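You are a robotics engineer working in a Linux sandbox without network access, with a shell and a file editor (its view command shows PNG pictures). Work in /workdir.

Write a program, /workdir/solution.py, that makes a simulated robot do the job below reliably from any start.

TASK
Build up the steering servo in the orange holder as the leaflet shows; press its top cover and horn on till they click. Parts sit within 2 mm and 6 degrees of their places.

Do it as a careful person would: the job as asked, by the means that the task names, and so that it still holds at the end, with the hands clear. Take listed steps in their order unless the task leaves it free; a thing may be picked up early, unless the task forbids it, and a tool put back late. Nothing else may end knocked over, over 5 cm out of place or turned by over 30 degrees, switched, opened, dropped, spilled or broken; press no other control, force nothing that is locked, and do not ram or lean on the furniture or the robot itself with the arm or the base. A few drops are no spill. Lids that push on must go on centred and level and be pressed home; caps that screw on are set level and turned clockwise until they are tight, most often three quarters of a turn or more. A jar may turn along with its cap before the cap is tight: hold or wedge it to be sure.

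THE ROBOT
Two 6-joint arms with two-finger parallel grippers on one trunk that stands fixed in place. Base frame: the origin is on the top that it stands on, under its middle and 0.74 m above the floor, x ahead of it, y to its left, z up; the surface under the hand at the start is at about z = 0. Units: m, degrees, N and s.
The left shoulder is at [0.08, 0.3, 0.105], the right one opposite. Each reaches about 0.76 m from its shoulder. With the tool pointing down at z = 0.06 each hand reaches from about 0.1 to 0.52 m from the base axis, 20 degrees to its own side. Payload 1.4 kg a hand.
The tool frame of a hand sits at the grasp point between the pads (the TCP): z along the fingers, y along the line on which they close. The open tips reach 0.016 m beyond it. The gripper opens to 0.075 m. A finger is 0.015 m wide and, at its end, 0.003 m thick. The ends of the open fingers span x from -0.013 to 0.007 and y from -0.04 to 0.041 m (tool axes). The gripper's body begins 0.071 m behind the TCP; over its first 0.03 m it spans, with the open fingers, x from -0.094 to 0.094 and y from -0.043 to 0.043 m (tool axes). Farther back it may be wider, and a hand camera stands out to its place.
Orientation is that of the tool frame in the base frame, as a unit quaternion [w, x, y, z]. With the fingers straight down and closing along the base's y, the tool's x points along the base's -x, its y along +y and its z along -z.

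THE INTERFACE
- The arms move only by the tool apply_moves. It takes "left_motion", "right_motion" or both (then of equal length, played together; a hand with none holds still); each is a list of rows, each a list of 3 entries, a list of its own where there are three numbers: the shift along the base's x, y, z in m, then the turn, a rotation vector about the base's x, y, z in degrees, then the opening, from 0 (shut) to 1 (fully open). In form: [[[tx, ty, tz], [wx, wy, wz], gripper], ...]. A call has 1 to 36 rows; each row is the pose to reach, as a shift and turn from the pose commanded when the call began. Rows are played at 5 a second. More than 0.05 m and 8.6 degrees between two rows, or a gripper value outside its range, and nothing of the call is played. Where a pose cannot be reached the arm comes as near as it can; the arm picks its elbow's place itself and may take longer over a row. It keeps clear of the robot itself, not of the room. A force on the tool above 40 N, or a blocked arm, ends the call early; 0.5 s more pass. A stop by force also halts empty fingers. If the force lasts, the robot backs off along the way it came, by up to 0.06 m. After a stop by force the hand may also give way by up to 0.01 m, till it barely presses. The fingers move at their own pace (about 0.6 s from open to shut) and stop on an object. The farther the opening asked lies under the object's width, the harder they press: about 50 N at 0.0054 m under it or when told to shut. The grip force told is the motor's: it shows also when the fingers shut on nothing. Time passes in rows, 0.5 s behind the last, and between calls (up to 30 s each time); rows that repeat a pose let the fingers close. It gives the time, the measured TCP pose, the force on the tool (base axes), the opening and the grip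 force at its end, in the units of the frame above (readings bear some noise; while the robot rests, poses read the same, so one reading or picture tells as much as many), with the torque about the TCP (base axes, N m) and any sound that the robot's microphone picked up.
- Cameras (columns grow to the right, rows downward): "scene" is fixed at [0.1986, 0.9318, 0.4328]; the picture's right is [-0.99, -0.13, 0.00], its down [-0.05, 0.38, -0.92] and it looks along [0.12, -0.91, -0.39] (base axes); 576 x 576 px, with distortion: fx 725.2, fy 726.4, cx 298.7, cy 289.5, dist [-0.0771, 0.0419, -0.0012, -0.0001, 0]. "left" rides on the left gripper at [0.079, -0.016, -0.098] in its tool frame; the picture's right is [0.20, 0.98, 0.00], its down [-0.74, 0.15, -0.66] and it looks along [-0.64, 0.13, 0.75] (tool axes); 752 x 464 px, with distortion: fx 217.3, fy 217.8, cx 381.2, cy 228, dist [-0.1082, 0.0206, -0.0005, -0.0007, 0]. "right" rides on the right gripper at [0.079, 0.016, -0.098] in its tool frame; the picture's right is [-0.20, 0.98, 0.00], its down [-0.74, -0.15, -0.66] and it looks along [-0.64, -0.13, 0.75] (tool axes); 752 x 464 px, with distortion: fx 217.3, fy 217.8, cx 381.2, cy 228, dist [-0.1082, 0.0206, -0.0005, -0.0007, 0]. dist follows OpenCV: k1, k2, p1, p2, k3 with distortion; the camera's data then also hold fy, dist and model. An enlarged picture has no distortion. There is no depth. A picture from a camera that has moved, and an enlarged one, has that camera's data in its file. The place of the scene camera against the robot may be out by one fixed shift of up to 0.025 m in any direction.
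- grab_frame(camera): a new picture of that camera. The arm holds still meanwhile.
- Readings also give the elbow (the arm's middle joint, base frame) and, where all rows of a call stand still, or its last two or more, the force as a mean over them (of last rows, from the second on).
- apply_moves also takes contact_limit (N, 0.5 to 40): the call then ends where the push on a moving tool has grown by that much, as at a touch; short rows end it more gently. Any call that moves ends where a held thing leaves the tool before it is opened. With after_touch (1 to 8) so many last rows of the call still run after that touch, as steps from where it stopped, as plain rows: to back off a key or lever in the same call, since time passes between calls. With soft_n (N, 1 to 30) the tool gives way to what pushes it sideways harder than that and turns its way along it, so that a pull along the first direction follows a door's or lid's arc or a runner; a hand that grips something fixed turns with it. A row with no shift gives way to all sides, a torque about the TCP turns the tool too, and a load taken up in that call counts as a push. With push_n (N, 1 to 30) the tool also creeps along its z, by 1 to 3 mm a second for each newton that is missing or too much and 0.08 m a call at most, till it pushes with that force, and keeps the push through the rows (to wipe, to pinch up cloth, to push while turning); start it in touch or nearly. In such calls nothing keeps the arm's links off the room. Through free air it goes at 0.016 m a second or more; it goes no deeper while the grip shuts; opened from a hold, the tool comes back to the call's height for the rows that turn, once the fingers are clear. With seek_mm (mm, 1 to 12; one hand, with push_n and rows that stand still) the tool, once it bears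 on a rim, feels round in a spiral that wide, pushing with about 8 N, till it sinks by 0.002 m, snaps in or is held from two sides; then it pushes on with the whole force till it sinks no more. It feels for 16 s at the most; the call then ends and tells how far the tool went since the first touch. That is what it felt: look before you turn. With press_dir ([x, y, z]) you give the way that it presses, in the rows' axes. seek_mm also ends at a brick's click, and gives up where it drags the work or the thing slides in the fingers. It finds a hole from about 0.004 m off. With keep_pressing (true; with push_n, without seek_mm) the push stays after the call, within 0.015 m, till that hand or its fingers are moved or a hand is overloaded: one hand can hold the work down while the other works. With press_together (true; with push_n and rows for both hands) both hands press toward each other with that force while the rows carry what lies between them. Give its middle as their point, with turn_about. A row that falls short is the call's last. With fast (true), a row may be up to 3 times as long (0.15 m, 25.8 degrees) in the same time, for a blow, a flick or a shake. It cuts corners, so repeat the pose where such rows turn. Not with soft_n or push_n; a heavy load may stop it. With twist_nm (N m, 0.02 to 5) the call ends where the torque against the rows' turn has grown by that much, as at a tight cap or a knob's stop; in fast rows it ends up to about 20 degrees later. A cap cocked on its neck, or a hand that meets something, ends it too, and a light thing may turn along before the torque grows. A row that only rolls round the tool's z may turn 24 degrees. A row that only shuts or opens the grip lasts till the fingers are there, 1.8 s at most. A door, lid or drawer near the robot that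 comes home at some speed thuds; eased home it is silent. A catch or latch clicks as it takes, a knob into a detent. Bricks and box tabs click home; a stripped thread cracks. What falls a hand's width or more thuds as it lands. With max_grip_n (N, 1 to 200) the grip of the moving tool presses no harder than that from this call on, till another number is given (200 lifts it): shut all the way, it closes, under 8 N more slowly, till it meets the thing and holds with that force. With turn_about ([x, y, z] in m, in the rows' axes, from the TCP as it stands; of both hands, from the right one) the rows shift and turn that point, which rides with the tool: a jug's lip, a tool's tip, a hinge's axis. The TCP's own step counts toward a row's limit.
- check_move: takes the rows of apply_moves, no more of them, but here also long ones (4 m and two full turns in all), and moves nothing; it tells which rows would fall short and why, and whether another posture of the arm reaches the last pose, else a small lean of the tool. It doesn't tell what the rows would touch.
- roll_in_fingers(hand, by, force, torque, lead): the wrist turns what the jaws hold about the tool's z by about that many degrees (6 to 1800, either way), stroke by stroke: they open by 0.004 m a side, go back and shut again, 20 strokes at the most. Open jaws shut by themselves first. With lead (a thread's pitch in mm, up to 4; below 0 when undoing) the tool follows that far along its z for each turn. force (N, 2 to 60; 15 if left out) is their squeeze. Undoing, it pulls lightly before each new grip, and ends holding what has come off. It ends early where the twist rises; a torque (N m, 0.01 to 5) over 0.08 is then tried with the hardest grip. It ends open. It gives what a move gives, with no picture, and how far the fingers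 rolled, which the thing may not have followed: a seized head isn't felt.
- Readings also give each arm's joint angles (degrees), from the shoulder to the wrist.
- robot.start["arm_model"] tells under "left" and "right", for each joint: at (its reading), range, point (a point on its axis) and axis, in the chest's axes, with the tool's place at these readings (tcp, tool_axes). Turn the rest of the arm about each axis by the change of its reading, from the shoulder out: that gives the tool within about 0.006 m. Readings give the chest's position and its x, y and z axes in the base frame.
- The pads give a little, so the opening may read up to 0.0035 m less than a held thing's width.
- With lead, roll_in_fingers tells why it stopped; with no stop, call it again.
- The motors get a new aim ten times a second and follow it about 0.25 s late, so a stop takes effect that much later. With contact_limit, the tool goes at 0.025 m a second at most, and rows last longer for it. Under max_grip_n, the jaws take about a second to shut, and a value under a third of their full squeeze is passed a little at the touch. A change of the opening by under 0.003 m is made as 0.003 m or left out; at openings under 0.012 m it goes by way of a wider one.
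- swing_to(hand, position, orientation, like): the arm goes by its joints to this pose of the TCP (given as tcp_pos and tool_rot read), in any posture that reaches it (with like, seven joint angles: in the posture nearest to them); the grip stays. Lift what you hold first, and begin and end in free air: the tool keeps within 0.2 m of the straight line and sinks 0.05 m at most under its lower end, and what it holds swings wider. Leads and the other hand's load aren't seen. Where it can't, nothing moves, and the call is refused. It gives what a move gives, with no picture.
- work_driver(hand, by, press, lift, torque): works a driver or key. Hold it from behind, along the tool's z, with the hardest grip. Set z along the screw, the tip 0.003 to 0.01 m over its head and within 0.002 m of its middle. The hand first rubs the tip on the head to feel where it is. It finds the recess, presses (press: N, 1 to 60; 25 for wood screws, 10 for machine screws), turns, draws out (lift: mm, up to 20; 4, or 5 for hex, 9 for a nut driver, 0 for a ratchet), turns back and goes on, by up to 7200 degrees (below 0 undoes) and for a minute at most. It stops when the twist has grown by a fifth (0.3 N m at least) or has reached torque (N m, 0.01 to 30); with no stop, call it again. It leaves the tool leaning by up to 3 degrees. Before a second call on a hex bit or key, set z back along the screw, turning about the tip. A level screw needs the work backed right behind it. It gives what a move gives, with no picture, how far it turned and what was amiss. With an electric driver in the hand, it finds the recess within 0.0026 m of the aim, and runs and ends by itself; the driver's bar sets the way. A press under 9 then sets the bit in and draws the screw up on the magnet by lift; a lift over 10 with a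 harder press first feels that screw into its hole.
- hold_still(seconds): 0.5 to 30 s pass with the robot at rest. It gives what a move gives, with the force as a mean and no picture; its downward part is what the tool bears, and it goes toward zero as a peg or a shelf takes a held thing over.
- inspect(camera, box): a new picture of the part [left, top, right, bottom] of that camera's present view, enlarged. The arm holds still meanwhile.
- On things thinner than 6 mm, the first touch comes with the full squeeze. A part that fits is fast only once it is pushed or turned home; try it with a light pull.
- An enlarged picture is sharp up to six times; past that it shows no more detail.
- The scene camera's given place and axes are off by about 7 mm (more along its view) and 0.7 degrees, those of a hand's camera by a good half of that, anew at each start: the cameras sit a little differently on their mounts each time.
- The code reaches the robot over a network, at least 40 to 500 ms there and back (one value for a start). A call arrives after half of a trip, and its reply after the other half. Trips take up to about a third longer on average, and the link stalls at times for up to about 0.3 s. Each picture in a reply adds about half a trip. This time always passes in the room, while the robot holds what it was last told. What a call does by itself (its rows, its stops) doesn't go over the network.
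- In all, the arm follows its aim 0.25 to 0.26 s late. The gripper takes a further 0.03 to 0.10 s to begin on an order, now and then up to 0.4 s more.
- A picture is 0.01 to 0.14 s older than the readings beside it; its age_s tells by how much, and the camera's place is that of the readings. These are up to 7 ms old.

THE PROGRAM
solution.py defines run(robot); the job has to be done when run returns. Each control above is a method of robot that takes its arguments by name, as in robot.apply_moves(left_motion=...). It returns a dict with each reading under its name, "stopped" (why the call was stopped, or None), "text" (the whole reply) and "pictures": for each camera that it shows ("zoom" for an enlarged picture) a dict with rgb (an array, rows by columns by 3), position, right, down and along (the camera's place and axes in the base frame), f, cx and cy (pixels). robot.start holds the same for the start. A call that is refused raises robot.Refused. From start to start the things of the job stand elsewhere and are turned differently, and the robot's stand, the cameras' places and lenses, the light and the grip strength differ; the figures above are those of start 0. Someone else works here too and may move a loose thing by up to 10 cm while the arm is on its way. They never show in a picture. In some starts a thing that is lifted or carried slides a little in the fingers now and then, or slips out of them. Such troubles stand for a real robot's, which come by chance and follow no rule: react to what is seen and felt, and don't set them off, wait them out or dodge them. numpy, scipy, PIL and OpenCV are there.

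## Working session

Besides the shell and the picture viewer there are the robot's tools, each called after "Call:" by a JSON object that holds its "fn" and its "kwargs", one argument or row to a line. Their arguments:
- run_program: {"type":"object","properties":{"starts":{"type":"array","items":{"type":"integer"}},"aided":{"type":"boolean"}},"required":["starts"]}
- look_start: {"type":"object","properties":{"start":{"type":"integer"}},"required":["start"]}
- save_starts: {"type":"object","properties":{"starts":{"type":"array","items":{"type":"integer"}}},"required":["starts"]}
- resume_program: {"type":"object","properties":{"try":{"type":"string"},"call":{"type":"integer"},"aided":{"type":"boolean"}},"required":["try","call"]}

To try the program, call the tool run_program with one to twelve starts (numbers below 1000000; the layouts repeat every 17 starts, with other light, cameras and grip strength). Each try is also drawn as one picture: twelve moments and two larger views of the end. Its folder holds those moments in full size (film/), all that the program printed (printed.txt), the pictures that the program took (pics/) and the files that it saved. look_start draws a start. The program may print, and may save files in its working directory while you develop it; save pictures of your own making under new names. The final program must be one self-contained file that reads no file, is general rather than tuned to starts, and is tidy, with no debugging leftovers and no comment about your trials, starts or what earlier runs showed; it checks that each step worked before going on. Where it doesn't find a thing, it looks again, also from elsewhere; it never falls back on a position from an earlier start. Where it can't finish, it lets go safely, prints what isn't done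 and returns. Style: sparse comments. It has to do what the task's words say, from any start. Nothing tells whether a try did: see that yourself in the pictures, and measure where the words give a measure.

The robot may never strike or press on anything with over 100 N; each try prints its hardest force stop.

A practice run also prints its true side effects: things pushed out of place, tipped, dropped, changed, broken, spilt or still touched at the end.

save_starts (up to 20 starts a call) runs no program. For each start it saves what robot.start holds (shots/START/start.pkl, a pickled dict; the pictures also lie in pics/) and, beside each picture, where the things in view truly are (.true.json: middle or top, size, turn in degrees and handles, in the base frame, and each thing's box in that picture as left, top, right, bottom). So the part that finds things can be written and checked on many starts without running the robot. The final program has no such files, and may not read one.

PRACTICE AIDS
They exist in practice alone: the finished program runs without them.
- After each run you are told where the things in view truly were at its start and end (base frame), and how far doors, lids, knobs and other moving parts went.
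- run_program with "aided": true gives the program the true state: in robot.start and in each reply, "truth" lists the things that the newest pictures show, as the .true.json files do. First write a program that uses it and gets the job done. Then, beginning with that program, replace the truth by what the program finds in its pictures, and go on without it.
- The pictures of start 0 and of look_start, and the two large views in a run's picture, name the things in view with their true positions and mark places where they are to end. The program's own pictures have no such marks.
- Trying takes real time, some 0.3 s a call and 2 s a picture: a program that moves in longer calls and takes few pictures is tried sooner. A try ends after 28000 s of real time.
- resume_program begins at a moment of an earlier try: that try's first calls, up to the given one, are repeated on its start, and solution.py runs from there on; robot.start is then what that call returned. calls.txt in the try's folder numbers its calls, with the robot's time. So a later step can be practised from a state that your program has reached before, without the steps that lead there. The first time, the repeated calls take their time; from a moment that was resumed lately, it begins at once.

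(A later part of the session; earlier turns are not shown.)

```bash
cd /workdir && cat src/c_arm.py src/d_parts.py
```

```text
# ---------------------------------------------------------------- the arms

DOWN = np.diag([-1.0, 1.0, -1.0])
TIP = 16.0
FULL_GAP = 75.0
WRIST_TO_TCP = np.array([44.0, 0.0, 166.3])
SHOULDER, UPPER_ARM, FOREARM, WRIST = np.array([20.0, 105.0]), 264.0, np.array([245.0, 60.0]), 74.0
JOINT_LOW = np.array([-145, -88, 2, -88, -88, -118])
JOINT_HIGH = np.array([145, 118, 175, 88, 88, 118])
FINGER_CUE = (-0.5, 3, -2)


def hand(p, yaw, lean=0):
    """A tool pose; the camera looks toward yaw, and lean swings the fingertips that way."""
    return frame(rot([0, 0, yaw]) @ rot([0, -lean, 0]) @ DOWN, p)


def finger_solids(gap):
    """Generous bounds of both fingers in the tool frame."""
    low = [(7.5, 0, 16.6), (7.5, 3.4, 16.6), (-3.5, 0, 16.6), (-3.5, 3.4, 16.6)]
    mid = [(7.5, 0, 0), (7.5, 6.5, 0), (-23, 0, 0), (-23, 6.5, 0)]
    high = [(7.5, 0, -40), (7.5, 32, -40), (-75, 0, -40), (-75, 20, -40)]
    return [(np.array(a + b) + [0, gap / 2, 0]) * [1, s, 1] for s in (-1, 1) for a, b in ((low, mid), (mid, high))]


def fingertips(gap):
    tip = np.array([(7, 0.06, 15.7), (7, 2.0, 16.35), (7, 3, 15.5), (-3.3, 0.06, 15.7), (7, 0, 0), (7, 5.77, 0), (-19, 0, 0)])
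    rest = Piece([(7, y, z) for y in (-60, 60) for z in (1, -30)])
    return [rest] + [Piece((tip + [0, gap / 2, 0]) * [1, s, 1], FINGER_CUE, f'tip{s}') for s in (-1, 1)]


class Arm:
    """One arm. Its true pose is the read one corrected by joint offsets that are learnt from pictures."""

    SPREAD = np.array([1.5, 2, 2.5, 3, 3, 2, 12, 12, 8, 1.2, 1.2, 1.0, 0.4, 0.4, 0.3])

    def __init__(self, robot, side):
        self.robot, self.side = robot, side
        start = robot.start
        self.base = np.array(start['arm_model'][side]['point'][0][:2]) * 1e3 + np.array(start['chest position'][:2]) * 1e3
        self.error, self.cov = np.zeros(15), np.diag(self.SPREAD ** 2)
        self.take(start)
        self.aim, self.seen_at, self.grip = self.read, self.read, self.gap
        self.wide = Shot(start['pictures'][side])
        self.mount = inv(self.read) @ self.wide.told
        self.calibrated, self.clicked, self.load = False, False, None

    def call(self, control, **arguments):
        try:
            reply = getattr(self.robot, control)(**arguments)
        except self.robot.Refused as refusal:
            raise Trouble(f'{control} was refused: {refusal}') from None
        self.clicked |= any(word in str(reply.get('heard')) for word in ('snap', 'click'))
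        return reply

    def take(self, reply):
        w, x, y, z = reply[self.side + '_tool_rot']
        self.read = frame(Rotation.from_quat([x, y, z, w]).as_matrix(), np.array(reply[self.side + '_tcp_pos']) * 1e3)
        self.gap = reply[self.side + '_opening'] * 1e3
        self.force = np.array(reply.get(self.side + '_mean force', reply[self.side + '_contact_force']))

    def joints(self, T):
        """Base azimuth, shoulder, elbow, wrist pitch, wrist swing and roll for a pose."""
        W = T[:3, 3] - T[:3, :3] @ WRIST_TO_TCP - [*self.base, 0]
        azimuth = np.degrees(np.arctan2(W[1], W[0]))
        M = rot([0, 0, -azimuth]) @ T[:3, :3] @ DOWN
        pitch, swing, roll = np.arctan2(M[0, 2], M[2, 2]), -np.arcsin(np.clip(M[1, 2], -1, 1)), np.arctan2(M[1, 0], M[1, 1])
        d = np.array([norm(W[:2]), W[2]]) + WRIST * np.array([np.sin(pitch), np.cos(pitch)]) - SHOULDER
        a, b = UPPER_ARM, norm(FOREARM)
        bend = np.arccos(np.clip((d @ d - a * a - b * b) / (2 * a * b), -1, 1))
        shoulder = np.arctan2(d[0], d[1]) - np.arctan2(b * np.sin(bend), a + b * np.cos(bend))
        elbow = bend + np.arctan2(FOREARM[1], FOREARM[0])
        return np.r_[azimuth, np.degrees([shoulder, elbow, np.pi + pitch - shoulder - elbow, swing, roll])]

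    def links(self, q):
        """The frames of the elbow, the wrist and the tool at these joint angles."""
        shoulder = flat(*self.base, 0, q[0]) @ frame(rot([0, q[1], 0]), (SHOULDER[0], 0, SHOULDER[1]))
        elbow = shoulder @ frame(rot([0, q[2] - 90, 0]), (0, 0, UPPER_ARM))
        wrist = elbow @ frame(rot([0, q[3] - 90, 0]), (FOREARM[0], 0, FOREARM[1]))
        R = rot([q[4], 0, 0]) @ rot([0, 0, q[5]]) @ DOWN
        return elbow, wrist, wrist @ frame(R, R @ WRIST_TO_TCP - [0, 0, WRIST])

    def true(self, q, error=None):
        e = self.error if error is None else error
        T = self.links(q + e[:6])[2]
        return frame(rot(e[12:]) @ T[:3, :3], T[:3, 3] + e[6:9] + e[9:12])

    def solve(self, T):
        """The joint readings at which the tool truly has this pose."""
        e = self.error
        return self.joints(frame(rot(-e[12:]) @ T[:3, :3], T[:3, 3] - e[6:9] - e[9:12])) - e[:6]

    def slack(self, T):
        """How far the joints are from their ends at this pose; below zero it is out of reach."""
        q = self.solve(T)
        return min((q - JOINT_LOW).min(), (JOINT_HIGH - q).min(), (q[2] + self.error[2] - 22) / 2)

    @property
    def pose(self):
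        return self.true(self.joints(self.read))

    @property
    def camera(self):
        return self.pose @ self.mount

    @property
    def lag(self):
        """How far the hand stays above its aim; it presses with about 0.7 N for each mm."""
        return self.read[2, 3] - self.aim[2, 3]

    def correct(self, fit, size, place, doubt):
        """Learns the arm's error from a thing seen near place, and returns the thing's best pose."""
        moved = twist(inv(self.seen_at) @ self.read)
        keep = np.r_[np.ones(9), np.full(6, np.exp(-norm(moved[:3]) / 120 - norm(moved[3:]) / 50))]
        self.seen_at, self.error = self.read, self.error * keep
        play = np.r_[np.zeros(9), 0.6, 0.6, 0.4, 0.08, 0.08, 0.1]
        self.cov = self.cov * np.outer(keep, keep) + np.diag(self.SPREAD ** 2 * (1 - keep ** 2) + play ** 2)
        q, V = self.joints(self.read), np.diag(np.array(doubt, float) ** 2)
        ray = np.r_[fit.T[:3, 3] @ fit.T[:3, :3], 0, 0, 0]
        noise = 4 * fit.cov + np.outer(ray, ray) * (0.1 / size) ** 2 + np.diag([0.03] * 3 + [12 / size] * 3) ** 2

        def miss(e):
            return twist(inv(place) @ self.true(q, e) @ self.mount @ fit.T)

        e = self.error
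        for _ in range(3):
            y = miss(e)
            H = np.array([miss(e + d) - y for d in np.eye(15) * 0.01]).T / 0.01
            S = inv(H @ self.cov @ H.T + V + noise)
            pull = S @ (y + H @ (self.error - e))
            e = self.error - self.cov @ H.T @ pull
        self.error, self.cov = e, self.cov - self.cov @ H.T @ S @ H @ self.cov
        return nudge(place, V @ pull)

    def play(self, poses, rest=1, **options):
        """Sends poses, as the motors would read them, as rows."""
        for k in range(0, len(poses), 30):
            part = poses[k:k + 30]
            rows = [[list((T[:3, 3] - self.aim[:3, 3]) / 1e3), list(rotvec(T[:3, :3] @ self.aim[:3, :3].T)),
                     float(np.clip(self.grip / FULL_GAP, 0, 1))] for T in part]
            rows += rows[-1:] * (rest if k + 30 >= len(poses) else 0)
            reply = self.call('apply_moves', **{self.side + '_motion': rows}, **options)
            self.take(reply)
            hitch = reply['stopped'] or 'out of reach' in reply['text'] and f'the {self.side} arm cannot get there'
            self.aim = self.read if hitch else part[-1]
            if self.load and self.grip < self.load.width and self.gap < self.load.width - 4:
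                raise Trouble(f'the {self.load.name} slipped out of the fingers')
            if hitch:
                raise Trouble(hitch)

    def follow(self, way, pace=30.0, **options):
        """Goes through these joint readings in even rows."""
        poses, last = [], self.joints(self.aim)
        for q in way:
            ends = [self.links(last + (q - last) * t)[2] for t in np.linspace(0, 1, 5)]
            steps = np.array([twist(inv(a) @ b) for a, b in zip(ends, ends[1:])])
            n = int(4 * max(norm(steps[:, :3], axis=1).max() / pace, norm(steps[:, 3:], axis=1).max() / 7)) + 1
            poses += [self.links(last + (q - last) * (i + 1) / n)[2] for i in range(n)]
            last = q
        self.play(poses, **options)

    def line(self, T, pace=10.0, **options):
        """Aims straight at a true pose."""
        A = self.true(self.joints(self.aim))
        d, w = T[:3, 3] - A[:3, 3], rotvec(T[:3, :3] @ A[:3, :3].T)
        n = int(max(norm(d) / pace, norm(w) / 6)) + 1
        way = [frame(rot(w * t) @ A[:3, :3], A[:3, 3] + d * t) for t in np.arange(1, n + 1) / n]
        self.play([self.links(self.solve(P))[2] for P in way], **options)

    def moved(self, d, turn):
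        """The aim, shifted and turned. Small turns only add play."""
        A = self.true(self.joints(self.aim))
        return frame(rot(np.multiply(turn, norm(turn) > 0.7)) @ A[:3, :3], A[:3, 3] + d)

    def step(self, d, turn=(0, 0, 0), **options):
        self.line(self.moved(d, turn), **options)

    def swoop(self, d, turn):
        """A step that ends from above, each joint from the same side every time, so that friction repeats itself."""
        T = self.moved(d, turn)
        q = self.solve(T)
        up = self.solve(raised(T, 8)) - q
        back = up + 0.6 * np.where(up < -0.01, -1, 1)
        lift = [self.links(self.solve(self.moved((0, 0, max(d[2], 0) + 4), (0, 0, 0))))[2]]
        self.play(lift + [self.links(q + back * t)[2] for t in (1, 1, 0.75, 0.5, 0.25, 0)])

    def toward(self, T):
        """The shift and the turn that are missing to a pose."""
        now = self.pose
        return T[:3, 3] - now[:3, 3], rotvec(T[:3, :3] @ now[:3, :3].T)

    def set_gap(self, gap, **options):
        self.grip = gap
        self.play([self.aim], rest=3, **options)

    def settle(self):
        """In free air the hand comes to rest near its aim."""
        off = twist(inv(self.aim) @ self.read)
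        if norm(off[:3]) > 10 or norm(off[3:]) > 3:
            self.aim = self.read
            raise Trouble(f'the {self.side} arm did not get through')

    def dress(self, pic):
        shot = Shot(pic)
        solids = finger_solids(self.gap) + [box(50, 70, -110, -40, x=-42)]
        if self.load:
            solids += [carry(self.load.held, P) for P in self.load.solids]
        shot.hidden = [shot.hull(inv(self.mount), P)[1] for P in solids]
        return shot

    def snap(self):
        return self.dress(self.call('grab_frame', camera=self.side)['pictures'][self.side])

    def zoom(self, points, margin):
        """An enlarged picture of these points in the tool frame."""
        wide, C = self.wide, carry(inv(self.mount), points)
        uv = wide.project(np.eye(4), C)
        pad = margin * wide.f[0] / max(C[:, 2].mean(), 50)
        size = np.array([wide.w, wide.h])
        low, high = np.clip(uv.min(0) - pad, 0, size), np.clip(uv.max(0) + pad, 0, size)
        half = size / 2 * np.clip(((high - low) / size).max(), 1 / 6, 0.7)
        mid = np.clip((low + high) / 2, half, size - half)
        corners = [int(v) for v in np.r_[mid - half, mid + half]]
        return self.dress(self.call('inspect', camera=self.side, box=corners)['pictures']['zoom'])

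    def calibrate(self):
        """Finds where the camera truly sits, from the fingertips."""
        model = fingertips(self.gap)
        shot = self.zoom(np.r_[model[1].P[:4], model[2].P[:4]], 12)
        shot.hidden, told = [], inv(self.mount)
        poses = slide(shot, [shifted(told, (0, 0, z)) for z in range(-16, 17, 2)], model, shot.f[0] * 0.09, 30)
        fits = [Fit(shot, T, model, (9, 9, 9, 0.6, 0.3, 0.6), (8, 5, 3, 2, 2), told) for T in poses[:4]]
        fit = max(fits, key=lambda f: f.quality)
        if len(fit.share) == 2 and min(fit.share.values()) > 0.8:
            self.mount, self.calibrated = inv(fit.T), True


# ---------------------------------------------------------------- the things on the bench

DARK, LIGHT, RED, NOT_RED, NOT_MAT = (-1, 0, 0), (1, 0, 0), (0, 1.5, -1.5), (0, -2, 0), (0.3, 3, -1.5)
FLOOR, RIM, DECK = 6.0, 24.0, 38.0
MIDDLE_PIN, OUTPUT_PIN = -1.0, 16.0
PEG_SEAT = 20.0


class Thing:
    """model: its outlines; solids: convex bounds; paint: points and their colours; marks: colour, place and size of a patch."""

    def __init__(self, name, model, solids, paint=(), marks=(), period=360):
        self.name, self.model, self.solids, self.paint, self.marks, self.period = name, model, solids, paint, marks, period
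        self.points = np.concatenate(solids)
        self.planes = [np.unique(ConvexHull(P).equations.round(3), axis=0) for P in solids]
        self.turns = np.arange(0, period, min(9, period / 4)) if period else (0,)
        self.pose, self.last = None, None

    def lose(self, where):
        self.pose, self.last = None, where[:3, 3] * [1, 1, 0]

    def distance(self, P, floor=-10):
        """The least distance from these points to what stands out over the height floor."""
        local = carry(inv(self.pose), P)
        tall = [E for E, S in zip(self.planes, self.solids) if S[:, 2].max() + self.pose[2, 3] > floor + 3]
        return min([(local @ E[:, :3].T + E[:, 3]).max(1).min() for E in tall] + [1e3])


class Part(Thing):
    """width, height, force: how it is gripped; seat: its x and z on the case; mouth: the z at which it meets its guide."""

    def __init__(self, *looks, width, height, force, seat, mouth, peg=None, leeway=0, period=360, clicks=False):
        super().__init__(*looks, period=period)
        self.width, self.height, self.force, self.seat, self.mouth = width, height, force, seat, mouth
        self.peg, self.leeway, self.clicks = peg, leeway, clicks
        self.pegged, self.held, self.tried = peg is not None, None, []


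def make_holder():
    body = box(38.7, 21.6, FLOOR, RIM)
    screws = [Piece(np.r_[ring(3.26, FLOOR, x, y), ring(2, FLOOR + 1.5, x, y)], DARK, 'screws')
              for x in (-55.5, 55.5) for y in (-33.2, 33.2)]
    model = [Piece(rect(38.7, 21.6, RIM), LIGHT, 'rim', either=True, hides=False, weight=0.5),
             Piece(body, (0, 1.5, 1.5), 'frame'), *screws, Piece(box(62.44, 40.09, FLOOR - 1.4, FLOOR, 0.8, 0.7, 0.7), NOT_MAT, 'plate')]
    paint = [(np.r_[grid(range(-36, 37, 12), (-19, 19), [21]), grid((-36, 36), (-7, 7), [21])], 'orange'),
             (np.r_[grid((-57, 57), (-24, 0, 24), [FLOOR]), grid((-45, 45), (-35, 35), [FLOOR])], 'grey')]
    return Thing('holder', model, [body, box(62.5, 40, 0, FLOOR)], paint, [('orange', (0, 0, 18), 60)], 180)


def make_block():
    slab = box(80, 50, 2.4, 12, 1.5, 1, 1)
    pegs = grid((-52, 0, 52), (-26, 26), [12])
    model = [Piece(drum(12.6, z, 47 if (x, y) == (0, -26) else 30, x, y)) for x, y, z in pegs] + [Piece(slab, NOT_MAT, 'slab')]
    paint = [(np.r_[grid(range(-75, 76, 25), (-45, 45), [12]), grid((-75, -26, 26, 75), (-20, 0, 20), [12])], 'other'),
             (grid((-75, -26, 26, 75), (-44, 0, 44), [12]), 'grey'),
             (np.r_[grid(range(-80, 81, 40), (-62, 62), [6]), grid((-92, 92), (-40, 0, 40), [6])], 'mat')]
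    marks = [('brass', (-52, -26, 24), 23), ('green', (52, 26, 23), 13)]
    return Thing('peg block', model, [slab] + [drum(6, z, 22.5, x, y)[::6] for x, y, z in pegs], paint, marks)


def make_leaflet():
    face = np.array([(x, y, z) for x in (-210, 210) for y, z in ((-93, 0), (58, 265))], float)
    paint = [(grid(range(-200, 201, 25), [-90], [6]), 'pale'), (grid(range(-200, 201, 25), [-104], [0]), 'mat'),
             (np.array([(x, -93 + 151 * t, 265 * t) for x in (-203, -70, 70, 203) for t in np.linspace(0.05, 0.95, 7)]), 'pale'),
             (grid((-222, 222), (-95, -75), [0]), 'mat')]
    return Thing('leaflet', [Piece(face, (1, 2, 0), 'face')], [np.r_[face, grid((-210, 210), [100], [0])]], paint)


def make_mast():
    mast = Thing('mast', [], [drum(55, 0, 45), np.r_[ring(45, 45), ring(25, 150)], drum(25, 0, 900)])
    mast.pose = np.eye(4)
    return mast


def make_pedestal(base):
    pedestal = Thing('pedestal', [], [box(60, 120, 0, 32), drum(56, 0, 172)])
    pedestal.pose = flat(*base)
    return pedestal


def case_model(sunk):
    """The case's outlines, less what lies under the height sunk."""
    pins = [Piece(np.r_[drum(r, DECK, DECK + 21 - 0.8 * r, x), ring(0.8 * r, DECK + 21 - 0.35 * r, x), ring(0.4 * r, DECK + 21, x)],
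                  NOT_RED, 'pins', weight=0.3, above=DECK + 7) for r, x in ((1.55, MIDDLE_PIN), (2.05, OUTPUT_PIN))]
    studs = [Piece(drum(2.6, DECK, DECK + 2.5, x, y)) for x in (-28.5, 28.5) for y in (-11, 11)]
    return [*pins, Piece(drum(3.6, DECK, DECK + 5, -15.6)), Piece(ring(7.24, DECK, -15.6), NOT_RED, 'motor'), *studs,
            Piece(box(32.95, 15.92, 12.5, DECK, 1.6, 1.6, 0.3), RED, 'body', glossy=True, above=sunk),
            Piece(box(32.95, 15.92, 0, 12.5, 1.6, 0.3, 1.6), (-0.5, 0, -1), 'foot', glossy=True, above=sunk)]


def make_case():
    paint = [(grid((-29, -6, 8, 29), (-12, 12), [DECK]), 'red'), (grid((-25, 0, 25), [0], [15]), 'other'),
             (np.r_[grid((-42, 42), (-10, 10), [20]), grid((-20, 20), (-27, 27), [20])], 'mat')]
    return Part('case', case_model(-1), [box(33, 16, 0, DECK), box(10.5, 2, DECK, 59.5, x=8)], paint, [('red', (0, 0, 28), 62)],
                width=32, height=27, force=40, seat=(0, 0), mouth=RIM - FLOOR)


def make_cover():
    model = [Piece(ring(4.66, 28.85, OUTPUT_PIN), LIGHT, 'bore', either=True, hides=False, weight=0.5),
             Piece(ring(8.94, 28.8, OUTPUT_PIN), NOT_RED, 'inner', hides=False, weight=0.4),
             Piece(drum(12.94, 28.7, 29.1, OUTPUT_PIN), (0, 2, 0), 'outer', hides=False),
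             *[Piece(box(5, 13, 2, 9, x=x)) for x in (-37.5, 37.5)],
             Piece(box(33, 15.8, 0, 28.7, 4, 2.1), (-0.3, 4, -3), 'body', weight=0.7)]
    paint = [(ring(11, 29, OUTPUT_PIN, n=10), 'red'), (grid((-29, -15, 0), (-12, 12), [27]), 'dark'), (grid((-25, 0), [0], [8]), 'other')]
    return Part('top cover', model, [box(33, 16, 0, 29), box(42, 12, 4, 7)], paint, [('red', (OUTPUT_PIN, 0, 29), 22)],
                width=32, height=15, force=45, seat=(0, DECK), mouth=DECK + 40.5, clicks=True)


def make_gear(name, colour, cogs, radius, thick, tall, bore, hub, **fitting):
    model = [Piece(ring(bore, tall), LIGHT, 'bore', either=True, hides=False, weight=2), Piece(drum(hub, thick, tall)),
             Piece(teeth(cogs, radius + 0.5, thick), LIGHT, 'teeth', either=True, hides=False, loop=True)]
    paint = [(ring(8, thick, n=10), colour), (ring(18, 0, n=10), 'mat')]
    return Part(name, model, [drum(radius + 1.1, 0, thick), drum(hub, thick, tall)], paint, [(colour, (0, 0, thick), 23)],
                width=2 * radius, height=thick / 2, force=20, mouth=DECK + 21, leeway=15, period=360 / cogs, **fitting)


def make_parts():
    """All parts, in the leaflet's order."""
    bearing = [Piece(ring(5.29, 5), (0, 2, 2), 'inner', hides=False), Piece(ring(6.77, 5), (0, -2, -2), 'outer', hides=False),
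               Piece(np.r_[drum(8, 0.6, 4.4), ring(7.5, 5)], LIGHT, 'race', either=True, weight=0.3)]
    seal = [Piece(ring(5.24, 4), LIGHT, 'lip', either=True, hides=False, weight=0.4),
            Piece(np.r_[drum(8, 1.3, 2.85), ring(6.6, 0), ring(6.9, 4)], NOT_RED, 'rim')]
    horn = [Piece(ring(3.75, 11), DARK, 'bore', hides=False),
            *[Piece(ring(1.22, 11, x, y, 16), DARK, 'holes', hides=False) for x, y, _ in ring(10.58, 0, n=8)],
            Piece(drum(14, 6.15, 11), (0, -1, -1.5), 'disc')]
    around = (ring(20, 0, n=10), 'mat')
    shaft = dict(mouth=DECK + 40.5, leeway=180)
    return [
        make_case(),
        make_gear('white gear', 'pale', 39, 11, 4, 9, 1.72, 5.6, peg=(52, -26), seat=(MIDDLE_PIN, DECK)),
        make_gear('brass gear', 'brass', 41, 11.5, 4, 9.2, 2.17, 5.6, peg=(-52, -26), seat=(OUTPUT_PIN, DECK + 4.5)),
        make_gear('black gear', 'dark', 41, 11.5, 4, 10.1, 1.68, 6.1, peg=(-52, 26), seat=(MIDDLE_PIN, DECK + 9)),
        make_gear('output gear', 'grey', 39, 11, 5, 27, 1.08, 5.2, peg=(0, -26), seat=(OUTPUT_PIN, DECK + 13.5)),
        Part('ball bearing', bearing, [drum(8, 0, 5)], [(ring(6, 4, n=8), 'other'), around], [('other', (0, 0, 4), 17)],
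             width=16, height=2.5, force=20, peg=(0, 26), seat=(OUTPUT_PIN, DECK + 21.2), period=0, **shaft),
        make_cover(),
        Part('dust seal', seal, [drum(8, 0, 4)], [(ring(6, 3, n=8), 'green'), around], [('green', (0, 0, 3), 13)],
             width=16, height=1.2, force=12, peg=(52, 26), seat=(OUTPUT_PIN, DECK + 29), period=0, **shaft),
        Part('horn', horn, [drum(14, 6, 11), drum(7, 0, 6)], [(ring(7, 11, n=8), 'blue'), around], [('blue', (0, 0, 9), 28)],
             width=28, height=8, force=40, seat=(OUTPUT_PIN, DECK + 33), period=45, clicks=True, **shaft)]


class View:
    """A wide picture from a hand."""

    def __init__(self, arm):
        self.arm, self.q, self.shot = arm, arm.joints(arm.read), arm.snap()
        self.colours = self.shot.colours()

    @property
    def camera(self):
        return self.arm.true(self.q) @ self.arm.mount

    def patches(self, thing):
        """Spots where a patch of the right colour and size lies, each with the patch's place on the thing."""
        camera = self.camera
        for colour, mark, size in thing.marks:
            _, _, stats, middles = cv2.connectedComponentsWithStats(np.uint8(self.colours[colour] > 0.9))
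            for area, uv in zip(stats[1:, cv2.CC_STAT_AREA], middles[1:]):
                if area >= 8:
                    p, across, down = self.shot.ground(camera, uv + [[0, 0], [1, 0], [0, 1]], mark[2])
                    slant = (camera[2, 3] - p[2]) / norm(camera[:3, 3] - p)
                    if slant > 0.35 and 0.45 < np.sqrt(area * norm(np.cross(across - p, down - p)) * slant ** 0.5) / size < 1.35:
                        yield p, np.array(mark, float)

    def guesses(self, thing):
        """Likely poses of a thing, the best first."""
        near, yaws = grid(range(-12, 13, 3), range(-12, 13, 3), [0]), np.arange(0, thing.period if thing.period > 90 else 1, 4)
        found = [agreement([self], thing, p + near, yaws, mark) for p, mark in self.patches(thing)]
        return [T for score, T in sorted(found, key=lambda f: -f[0]) if score > 0.72]


def agreement(views, thing, spots, yaws, mark=(0, 0, 0)):
    """The pose, of all these spots and yaws, at which the thing's colours agree best with the views."""
    turns, score = np.array([rot([0, 0, a]).T for a in yaws]), 0
    for view, (P, colour) in itertools.product(views, thing.paint):
        uv = view.shot.project(inv(view.camera), spots[:, None, None] + (P - mark) @ turns)
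        score += sample(view.colours[colour], uv).mean(-1) / len(thing.paint) / len(views)
    i, j = np.unravel_index(cv2.blur(score, (3, 1)).argmax(), score.shape)
    return score[i, j], flat(*spots[i], yaws[j]) @ frame(None, -np.array(mark))
```

```bash
cd /workdir && cat src/e_bench.py
```

```text
# ---------------------------------------------------------------- finding things and getting about

CRUISE = 135.0
LEANS = (0, 8, 16, 24, 32, 40)
FIXED, NEAR, LOOSE = (0.02, 0.02, 0.02, 0.01, 0.01, 0.01), (3, 3, 0.2, 0.1, 0.1, 5), (60, 60, 0.4, 0.2, 0.2, 30)


def hand_points(gap):
    """Points on the outside of a hand, in the tool frame."""
    z = np.r_[np.arange(TIP, 0, -4), np.arange(0, -41, -8)]
    far, thick = -3.3 - 1.25 * (TIP - z), np.interp(-z, (-TIP, 0, 40), (3, 6, 30))
    finger = np.concatenate([np.c_[7 + (far - 7) * t, gap / 2 + thick * u, z] for t in (0, 0.5, 1) for u in (0, 1 - t / 2)])
    return np.r_[finger, finger * [1, -1, 1], grid((-80, -35, 10), (-66, -22, 22, 66), (-45, -70)),
                 grid((-94, -47, 0, 47, 94), (-43, 0, 43), (-71, -101)), grid((60, 105), (-35, 0, 35), (-100, -135)),
                 ring(45, -130, -44, n=8), ring(45, -200, -44, n=8)]


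def azimuth(arm, p):
    """The direction from an arm's base to a point."""
    return np.degrees(np.arctan2(p[1] - arm.base[1], p[0] - arm.base[0]))


class Bench:
    """What is known of the bench, and how the arms look at it and move over it."""

    def __init__(self, robot):
        self.arms = [Arm(robot, side) for side in ('left', 'right')]
        self.holder, self.block, self.leaflet, self.mast = make_holder(), make_block(), make_leaflet(), make_mast()
        self.pedestals = [make_pedestal(arm.base) for arm in self.arms]
        self.parts = make_parts()
        self.case, self.fitted = self.parts[0], []

    @property
    def things(self):
        return [t for t in [self.holder, self.block, self.leaflet, self.mast] + self.pedestals + self.parts if t.pose is not None]

    def seat(self, part):
        if part is self.case:
            return raised(self.holder.pose, FLOOR)
        return self.case.pose @ flat(part.seat[0], 0, part.seat[1])

    def home(self, part):
        return self.block.pose @ flat(*part.peg, PEG_SEAT)

    def perch(self, arm, direction):
        return hand(carry(flat(*arm.base, 0, direction), (180, 0, 175)), direction, 10)

    def outward(self, arm):
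        return 1 if arm.side == 'left' else -1

    def park(self, arm):
        T = self.perch(arm, 15 * self.outward(arm))
        if norm(T[:3, 3] - arm.pose[:3, 3]) > 20:
            self.travel(arm, T)

    def take_turn(self, arm):
        """Gets the other arm out of the way."""
        for other in self.arms:
            if other is not arm:
                self.park(other)

    def clearance(self, arm, q, gap, spare=(), floor=-10):
        """The least distance from the arm at these joint readings to anything but the spared things."""
        elbow, wrist, _ = arm.links(q)
        P = hand_points(gap)
        if arm.load and arm.load not in spare:
            P = np.r_[P, carry(arm.load.held, arm.load.points[::4])]
        P, forearm = carry(arm.true(q), P), np.linspace(elbow[:3, 3], wrist[:3, 3], 6)
        gaps = []
        for thing in self.things:
            if thing in (self.leaflet, self.mast):
                gaps += [thing.distance(P) - 6, thing.distance(forearm) - 45]
            elif thing not in spare and thing is not arm.load:
                gaps.append(thing.distance(P, floor))
        return min(gaps)

    def comfort(self, arm, T, gap, spare=(), floor=-10):
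        """The least margin, of the joints and to other things, at a pose and on the way up from it."""
        poses = [raised(T, h) for h in np.linspace(0, max(CRUISE - T[2, 3], 0), 3)]
        slack = 2 * min(arm.slack(P) for P in poses) - 6
        return slack if slack < 0 else min(slack, 12, *(self.clearance(arm, arm.solve(P), gap, spare, floor) for P in poses))

    def travel(self, arm, T):
        """Goes up, over and down to a pose, by a way that is free."""
        self.rise(arm)
        start, end = arm.joints(arm.aim), arm.solve(T)
        tucked = [np.r_[q[0], arm.solve(self.perch(arm, q[0]))[1:4], 0, q[5]] for q in (start, end)]
        ways = [[end], [np.r_[end[0], start[1:]], end], [np.r_[start[0], end[1:]], end], [*tucked, end]]

        def room(way):
            qs = np.concatenate([np.linspace(a, b, 9)[1:] for a, b in zip([start] + way, way)])
            return min(min(self.clearance(arm, q, arm.gap), arm.true(q)[2, 3] - 95, 20) for q in qs)

        arm.follow(max(ways, key=room))
        arm.settle()

    def rise(self, arm):
        if arm.pose[2, 3] < CRUISE - 10:
            arm.step((0, 0, CRUISE - arm.pose[2, 3] + arm.lag), pace=20)

    def prepare(self, arm):
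        self.take_turn(arm)
        if not arm.calibrated and not any(arm.calibrated for _ in self.views([arm])):
            raise Trouble(f'the {arm.side} camera cannot make out the fingertips')

    def views(self, arms=None):
        """Wide pictures over the whole bench, from one arm after the other."""
        for arm in arms or self.arms:
            self.take_turn(arm)
            arm.grip = FULL_GAP
            for direction in (-10, -35, -60, -85, 25):
                self.travel(arm, self.perch(arm, direction * self.outward(arm)))
                if not arm.calibrated:
                    arm.calibrate()
                yield View(arm)

    def lookouts(self, p, rolls):
        """Brings an open hand over a point, turned in one way after the other."""
        for roll in rolls:
            for arm, lean in itertools.product(sorted(self.arms, key=lambda a: norm(a.base - p[:2])), LEANS):
                T = hand((p[0], p[1], CRUISE), azimuth(arm, p) + roll, lean)
                if self.comfort(arm, T, FULL_GAP) > 2:
                    self.prepare(arm)
                    arm.grip = FULL_GAP
                    self.travel(arm, T)
                    yield arm
                    break

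    def measure(self, arm, thing, guess, reach, turns, hiding=()):
        """Fits a thing's outlines in an enlarged picture, less what these solids hide; None if they do not fit."""
        shot = arm.zoom(carry(inv(arm.pose) @ guess, thing.points), reach + 3)
        shot.hidden += [shot.hull(inv(arm.camera), P)[1] for P in hiding]
        slant = 0.3 + 3 * np.sqrt(np.trace(arm.cov[:6, :6]) / np.sum(Arm.SPREAD[:6] ** 2))
        fit = match(shot, [inv(arm.camera) @ guess], thing.model, reach, turns, slant)
        lean = tilt(inv(guess) @ arm.camera @ fit.T)
        return fit if fit.quality > 0.55 and fit.count >= 25 and lean < 2 + 2 * slant else None

    def sight(self, arm, thing, guess=None, reach=4.0, turns=(0,), doubt=LOOSE):
        """Looks closely for a thing near a pose; a good fit places the thing and corrects the arm."""
        guess = thing.pose if guess is None else guess
        hiding = [carry(part.pose, P) for part in self.fitted for P in part.solids] if thing is self.holder else ()
        fit = self.measure(arm, thing, guess, reach, turns, hiding)
        if fit:
            place = thing.pose if doubt is FIXED else level(arm.camera @ fit.T, guess[2, 3])
            thing.pose = level(arm.correct(fit, np.ptp(thing.points, axis=0).max(), place, doubt), guess[2, 3])
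            for part in self.parts:
                if part.pegged and thing is self.block:
                    part.pose = self.home(part)
        return fit

    def spot(self, view, thing, doubt=LOOSE):
        """Looks closely at what could be the thing in a wide picture."""
        for guess in view.guesses(thing)[:3]:
            ray = np.linspace(view.camera[:3, 3], guess[:3, 3], 60)
            if self.leaflet.pose is not None and self.leaflet.distance(ray) < 0 or self.taken(thing, guess):
                continue
            if doubt is FIXED:
                guess = flat(*guess[:3, 3], heading(thing.pose))
            turns = thing.turns if thing in self.parts else np.arange(-8, 9, 4)
            if self.sight(view.arm, thing, guess, 20, turns, doubt):
                return True
        return False

    def taken(self, part, pose):
        """Whether a part seen here would rather be another one."""
        return part in self.parts and any(other is not part and other.pose is not None and abs(other.width - part.width) < 2
                                          and norm(other.pose[:2, 3] - pose[:2, 3]) < 8 for other in self.parts)

    def locate(self, arm, thing, doubt=LOOSE):
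        """Finds a thing from where the arm is: near its known place, else anywhere in view."""
        return self.sight(arm, thing, None, 25, (-4, 0, 4), doubt) or self.spot(View(arm), thing, doubt)

    def comb(self, arm, part):
        """Looks for a part on its seat, on its peg and, piece by piece, all round where it was lost."""
        for thing, doubt in ((self.holder, FIXED), (self.block, LOOSE)):
            if thing.pose is not None and norm(thing.pose[:2, 3] - part.last[:2]) < 150:
                self.locate(arm, thing, doubt)
        homes = [self.seat(part)] + ([self.home(part)] if part.peg else [])
        for home, angle in itertools.product(homes, (0, 180) if part.period == 360 else (0,)):
            near = norm(home[:2, 3] - part.last[:2]) < 40
            if near and self.sight(arm, part, home @ flat(0, 0, 0, angle), 5, (0,) if part.period == 360 else part.turns, NEAR):
                part.pegged = home is not homes[0]
                return True
        if self.spot(View(arm), part):
            return True
        for p in sorted(grid(range(-70, 71, 35), range(-70, 71, 35), [8]), key=norm):
            fit = self.measure(arm, part, flat(*(part.last + p)), 20, part.turns)
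            if fit and fit.quality > 0.7 and not self.taken(part, arm.camera @ fit.T):
                seen = arm.camera @ fit.T
                part.pose = level(seen, self.support(seen))
                return True
        return False

    def support(self, T):
        """The height of what lies under a pose."""
        for thing, half, top in ((self.block, (80, 50), 12.0), (self.holder, (62, 40), FLOOR)):
            if thing.pose is not None and (np.abs(carry(inv(thing.pose), T[:3, 3])[:2]) < half).all():
                return top
        return 0.0

    def search(self, things):
        for thing in things:
            for arm in self.lookouts(thing.last, (0, 75, -75)) if thing.pose is None and thing.last is not None else ():
                if self.comb(arm, thing) if thing in self.parts else self.spot(View(arm), thing):
                    break
        missing = [thing for thing in things if thing.pose is None]
        for view in self.views() if missing else ():
            missing = [thing for thing in missing if not self.spot(view, thing)]
            if not missing:
                break
        if missing:
            raise Trouble('cannot find the ' + ', the '.join(thing.name for thing in missing))

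    def survey(self):
        for arm in self.arms:
            arm.grip = FULL_GAP
            arm.follow([arm.solve(self.perch(arm, arm.joints(arm.read)[0]))])
        seen = []
        for view in self.views():
            seen.append(view)
            for thing in (self.holder, self.block):
                if thing.pose is None:
                    self.spot(view, thing)
            if len(seen) >= 5 and self.holder.pose is not None:
                break
        _, T = agreement(seen, self.leaflet, grid(range(250, 851, 15), range(-510, 511, 15), [0]), np.arange(-180, 1, 5))
        _, self.leaflet.pose = agreement(seen, self.leaflet, T[:3, 3] + grid(range(-30, 31, 3), range(-30, 31, 3), [0]),
                                         heading(T) + np.arange(-8, 9))
        self.search([self.holder, self.block] + [part for part in self.parts if not part.peg])
        self.read_holder()

    def read_holder(self):
        """Turns the holder's x toward OUTPUT: its lettering is then on the side of -y."""
        for arm in self.lookouts(self.holder.pose[:3, 3], (60, -60, 90, -90, 0)):
            fit = self.locate(arm, self.holder) and self.sight(arm, self.holder)
            if fit:
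                ink = [self.ink(fit, side) for side in (-1, 1)]
                if max(ink) > 0.06 and min(ink) < max(ink) / 3:
                    self.holder.pose = self.holder.pose @ flat(0, 0, 0, 0 if ink[0] > ink[1] else 180)
                    return
        raise Trouble('cannot read the holder')

    def ink(self, fit, side):
        uv = fit.shot.project(fit.T, grid(np.arange(-35, 35, 0.25), side * np.arange(27, 35, 0.25), [FLOOR]))
        strip = sample(fit.shot.ch, uv.reshape(280, -1, 2))[..., 0]
        marks = cv2.morphologyEx(strip, cv2.MORPH_BLACKHAT, np.ones((9, 9))) > 0.15
        return np.mean(marks.ravel() & fit.shot.shows(uv))
```

```bash
cd /workdir && cat src/f_job.py
```

```text
# ---------------------------------------------------------------- the job

PAD = np.array([2.0, 0.0, 13.0])
PROBES = ((0, 0), (0, 0), (-1, 0), (1, 0), (-2, 0), (2, 0), (0, 0.8), (0, -0.8), (-3, 0), (3, 0))
TRIES = 8


class Job(Bench):

    def grasp(self, part, pose, yaw, lean):
        """The tool pose that holds a part standing at this pose, with the fingertips off what lies under it."""
        T = hand(carry(pose, (0, 0, part.height)), yaw, lean) @ frame(None, -PAD)
        floor = pose[2, 3] - (6 if part.pegged else 0)
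        return raised(T, max(floor - carry(T, hand_points(0))[:, 2].min(), 0))

    def best_seating(self, arm, part, held):
        """The margin and the pose of the best way to turn a held part on its seat."""
        seat, facing = self.seat(part), heading(inv(held) @ frame(DOWN))
        if part.period >= 45:
            turns = np.arange(0, 360, part.period)
        else:
            turns = [a - facing for a in range(0, 360, 15) if abs(wrap(a, 180)) <= part.leeway]
        options = []
        for a in turns:
            pose = seat @ flat(0, 0, 0, a)
            margin = self.comfort(arm, pose @ inv(held), part.width + 7, [part, self.holder] + self.fitted)
            options.append((margin - 0.02 * abs(wrap(a + facing, 180)) - 0.5 * (abs(wrap(a + facing)) > 90), pose))
        return max(options, key=lambda o: o[0])

    def plan(self, part, pose):
        """The rating, arm, yaw and lean of the best grasp; below zero the part cannot go straight to its seat."""
        options, spare = [], [part] + (self.fitted if pose[2, 3] > DECK - 3 else [])
        for arm, lean in itertools.product(self.arms, LEANS):
            ahead = azimuth(arm, pose[:3, 3])
            for yaws in [[heading(pose)], [heading(pose) + 180]] if part.period == 360 else [ahead + np.arange(-105, 106, 15)]:
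                take, yaw = max((self.comfort(arm, self.grasp(part, pose, a, lean), part.width + 14, spare, pose[2, 3])
                                 - 0.005 * abs(wrap(a - ahead)), a) for a in yaws)
                put = self.best_seating(arm, part, inv(self.grasp(part, pose, yaw, lean)) @ pose)[0] if take > 0 else -1
                rating = take - 200 if take <= 0 else take - 100 if put <= 1 else 20 + min(take, put) + 0.1 * (take + put)
                failures = sum(a is arm and abs(wrap(y - yaw)) < 20 and abs(b - lean) < 10 for a, y, b in part.tried)
                options.append((rating - 0.2 * lean - (arm is not self.arms[0]) - 6 * failures, arm, yaw, lean))
        return max(options, key=lambda o: o[0])

    def approach(self, part):
        """Brings an open hand over a part."""
        base = self.block if part.pegged else part
        self.search([base])
        base = self.block if part.pegged else part
        rating, arm, yaw, lean = self.plan(part, part.pose)
        if rating < -190:
            raise Trouble(f'the {part.name} is out of reach')
        self.prepare(arm)
        arm.grip = part.width + 14
        goal, before = self.grasp(part, part.pose, yaw, lean), part.pose
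        self.travel(arm, raised(goal, CRUISE - goal[2, 3]))
        if not self.locate(arm, base):
            base.lose(base.pose)
            raise Trouble(f'the {base.name} is not where it was')
        turn = wrap(heading(part.pose) - heading(before)) if part.period == 360 else 0
        if norm(part.pose[:2, 3] - before[:2, 3]) > 8 or abs(turn) > 5:
            return self.approach(part)
        return arm, yaw + turn, lean

    def take(self, part):
        arm, yaw, lean = self.approach(part)
        part.tried.append((arm, yaw, lean))
        arm.line(raised(self.grasp(part, part.pose, yaw, lean), 22), pace=20)
        for attempt in range(9):
            turns = part.turns if part.period < 45 and not attempt else (0,)
            if not self.sight(arm, part, turns=turns, doubt=NEAR) and not self.sight(arm, part, None, 9, part.turns, NEAR):
                part.lose(part.pose)
                part.pegged = False
                raise Trouble(f'the {part.name} is not where it was')
            if part.period == 360:
                yaw += wrap(heading(part.pose) - yaw, 180)
            goal = self.grasp(part, part.pose, yaw, lean)
            miss = twist(inv(goal) @ arm.pose)
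            if (np.abs(miss[:3] - [0, 0, 0.3]) < np.array([1.5, 0.8, 1.0]) + 0.1 * attempt).all():
                break
            d, turn = arm.toward(goal)
            arm.step(d + [0, 0, 0 if attempt else arm.lag], turn)
        else:
            raise Trouble(f'cannot get the fingers round the {part.name}')
        arm.set_gap(0, max_grip_n=part.force)
        if abs(arm.gap + 1 - part.width) > 1.6:
            arm.set_gap(part.width + 14)
            raise Trouble(f'the fingers missed the {part.name}')
        stood = inv(arm.pose) @ part.pose
        part.held, part.pegged, part.tried, arm.load = shifted(stood, (0, -stood[1, 3], 0)), False, [], part
        arm.step((0, 0, 14), pace=4)
        self.rise(arm)
        return arm

    def check_load(self, arm):
        """Sees how the part sits in the fingers."""
        part, arm.load = arm.load, None
        shot = arm.zoom(carry(part.held, part.points), 6)
        arm.load = part
        fit = match(shot, [inv(arm.mount) @ part.held], part.model, 3, slant=3)
        if fit.quality < 0.7:
            grip = frame(None, PAD)
            tipped = [inv(arm.mount) @ grip @ frame(rot(v)) @ inv(grip) @ part.held
                      for v in grid((0, -10, 10) if part.width < 30 else [0], range(-24, 25, 8), [0])]
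            other = match(shot, tipped, part.model, 8, part.turns if part.period <= 45 else (0,), 4)
            fit = other if other.quality > fit.quality + 0.08 else fit
        if fit.quality < 0.5:
            raise Trouble(f'cannot make out the {part.name} in the fingers')
        part.held = arm.mount @ fit.T
        return fit

    def gauge(self, arm, seat):
        """How far the load is from its seat."""
        if not self.sight(arm, self.holder, doubt=FIXED) and not self.locate(arm, self.holder, FIXED):
            raise Trouble('cannot make out the holder')
        return (arm.pose @ arm.load.held)[:3, 3] - seat[:3, 3]

    def bring(self, arm, seat):
        """Takes the load to just above its guide."""
        part = arm.load
        mouth, goal = part.mouth - part.seat[1], seat @ inv(part.held)
        self.travel(arm, raised(goal, max(CRUISE - goal[2, 3], mouth + 18)))
        if not self.locate(arm, self.holder, FIXED):
            raise Trouble('cannot make out the holder')
        if part.period < 45:
            seat = flat(*seat[:3, 3], heading(arm.pose @ part.held))
        arm.line(raised(seat, mouth + 12) @ inv(part.held), pace=15)
        return seat

    def line_up(self, arm, seat):
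        """Centres the load 3 mm over its guide."""
        part = arm.load
        hover = raised(seat, part.mouth - part.seat[1] + 3)
        for attempt in range(9):
            miss = self.gauge(arm, hover)
            if attempt and norm(miss[:2]) < 0.4 + 0.07 * attempt and -1.5 < miss[2] < 3:
                return
            d, turn = arm.toward(hover @ inv(part.held))
            arm.swoop(d * (0.7 if norm(miss[:2]) < 1 and abs(miss[2]) < 3 else 1), turn)
        raise Trouble(f'cannot line up the {part.name}')

    def lower(self, arm, seat):
        """Lowers the load till it, or the fingertips, bear lightly; False if it is stopped short."""
        part, free = arm.load, arm.lag
        arm.step((0, 0, -10), pace=2)
        for _ in range(20):
            miss, push = self.gauge(arm, seat), arm.lag - free
            if miss[2] < 1.2:
                return True
            if push > 4.5:
                self.check_load(arm)
                tips = max(-carry(inv(part.held), hand_points(0))[:, 2].min(), 0)
                return (arm.pose @ part.held)[2, 3] - seat[2, 3] < tips + 3.5
            sink = min(7, miss[2] + 4) - max(push, 0) + 1.5 * (push > 2.5)
            arm.step(np.r_[-miss[:2] * (1 if norm(miss[:2]) > 1 else 0.5), -sink], pace=2)
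        return False

    def insert(self, arm, seat):
        """Threads the load on. The camera is least sure along its view, so a new try starts a little along that."""
        part, arm.clicked = arm.load, False
        for probe in PROBES:
            self.check_load(arm)
            target = shifted(seat, rot([0, 0, heading(arm.pose @ frame(DOWN))]) @ np.r_[probe, 0])
            self.line_up(arm, target)
            if self.lower(arm, target):
                return
            arm.step((0, 0, seat[2, 3] + part.mouth - part.seat[1] + 6 - (arm.pose @ part.held)[2, 3] + arm.lag), pace=5)
        raise Trouble(f'the {part.name} does not go down')

    def press(self, arm):
        """Pushes the load down in small steps till it clicks."""
        while not arm.clicked:
            if arm.force[2] > 30 or arm.lag > 55:
                raise Trouble(f'the {arm.load.name} does not click')
            arm.step((0, 0, -3), pace=1.5)

    def release(self, arm):
        if arm.lag > 2:
            arm.step((0, 0, arm.lag - 1.5), pace=5)
        part, arm.load = arm.load, None
        arm.set_gap(part.width + 7)
        arm.step((0, 0, 25), pace=8)

    def check_seat(self, arm, part, seat):
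        """Sees that a part that was let go sits on its seat."""
        if part is self.case:
            part.model = case_model(RIM - FLOOR + 1)
        top = part.seat[1] + part.points[:, 2].max()
        shaft = [carry(self.case.pose, drum(4.3, top, part.mouth, OUTPUT_PIN))] if DECK + 25 < top < part.mouth > DECK + 30 else []
        for attempt in range(3):
            if not self.sight(arm, self.holder, doubt=FIXED):
                self.locate(arm, self.holder, FIXED)
            fit = self.measure(arm, part, seat, 6, part.turns if part.period < 45 else (0,), shaft)
            if fit:
                seen = arm.camera @ fit.T
                ray = seen[:3, 3] - arm.camera[:3, 3]
                miss, ray = seen[:3, 3] - seat[:3, 3], ray / norm(ray)
                miss -= ray * (miss[:2] @ ray[:2]) / (ray[:2] @ ray[:2] + 0.05)
                if norm(miss[:2]) < 2 and miss[2] < 2.5:
                    part.pose = level(seen, FLOOR) if part is self.case else seat
                    return miss
            arm.grip = FULL_GAP
            arm.step((0, 0, 12))
        if not arm.clicked or not part.clicks:
            part.lose(seat)
            raise Trouble(f'the {part.name} is not down on its seat')

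    def free_spots(self, arm):
        """Upright poses on the bare mat at which the load can be set down, those between the arms first."""
        part = arm.load
        things = [thing for thing in self.things if thing is not part]
        spots = [p for p in grid(range(160, 461, 30), range(-300, 301, 30), [0]) if min(t.distance(p[None]) for t in things) > 60]
        for p in sorted(spots, key=lambda p: norm(p - [240, 0, 0])):
            options = [(self.comfort(arm, flat(*p, a) @ inv(part.held), part.width + 7, [part]), a) for a in range(0, 360, 30)]
            for margin, a in sorted(options, reverse=True)[:12 if part.period == 360 else 1]:
                if margin > 4:
                    yield flat(*p, a)

    def set_down(self, arm, spots):
        """Puts the load down at the first of these spots that is seen to be bare."""
        part = arm.load
        for pose in itertools.islice(spots, 5):
            goal = pose @ inv(part.held)
            self.travel(arm, raised(goal, CRUISE - goal[2, 3]))
            view = View(arm)
            uv = view.shot.project(inv(view.camera) @ pose, np.r_[ring(20, 0), ring(45, 0)])
            if (sample(view.colours['other'], uv) > 0.9).mean() < 0.1:
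                arm.line(raised(goal, 12), pace=15)
                free = arm.lag
                while arm.lag < free + 4 and arm.pose[2, 3] > goal[2, 3] - 25:
                    arm.step((0, 0, -3), pace=2)
                part.pose = pose
                self.release(arm)
                return
        raise Trouble(f'there is no room for the {part.name}')

    def mount(self, part):
        arm = next((arm for arm in self.arms if arm.load is part), None) or self.take(part)
        self.check_load(arm)
        margin, seat = self.best_seating(arm, part, part.held)
        if margin < -1:
            self.set_down(arm, (pose for pose in self.free_spots(arm) if self.plan(part, pose)[0] > 15))
            return False
        seat = self.bring(arm, seat)
        self.insert(arm, seat)
        if part.clicks:
            self.press(arm)
        part.pose = seat
        self.release(arm)
        self.check_seat(arm, part, seat)
        return True

    def back_off(self):
        for arm in self.arms:
            part = arm.load
            if part and arm.gap < part.width - 4:
                part.lose(arm.pose @ part.held)
                arm.grip, arm.load = part.width + 7, None
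            self.rise(arm)

    def insist(self, step, *arguments):
        for attempt in range(TRIES):
            try:
                if attempt:
                    self.back_off()
                if step(*arguments) is not False:
                    return True
            except Trouble as trouble:
                print(trouble)
        return False

    def build(self):
        if self.insist(self.survey):
            for part in self.parts:
                if not self.insist(self.mount, part):
                    break
                self.fitted.append(part)

    def unload(self):
        self.back_off()
        for arm in self.arms:
            if arm.load:
                self.set_down(arm, self.free_spots(arm))

    def leave(self):
        self.insist(self.unload)
        for arm in self.arms:
            self.insist(self.park, arm)


def run(robot):
    job = Job(robot)
    job.build()
    job.leave()
    missing = [part.name for part in job.parts if part not in job.fitted]
    print('Not done: ' + ', '.join(missing) if missing else 'The servo is built.')
```

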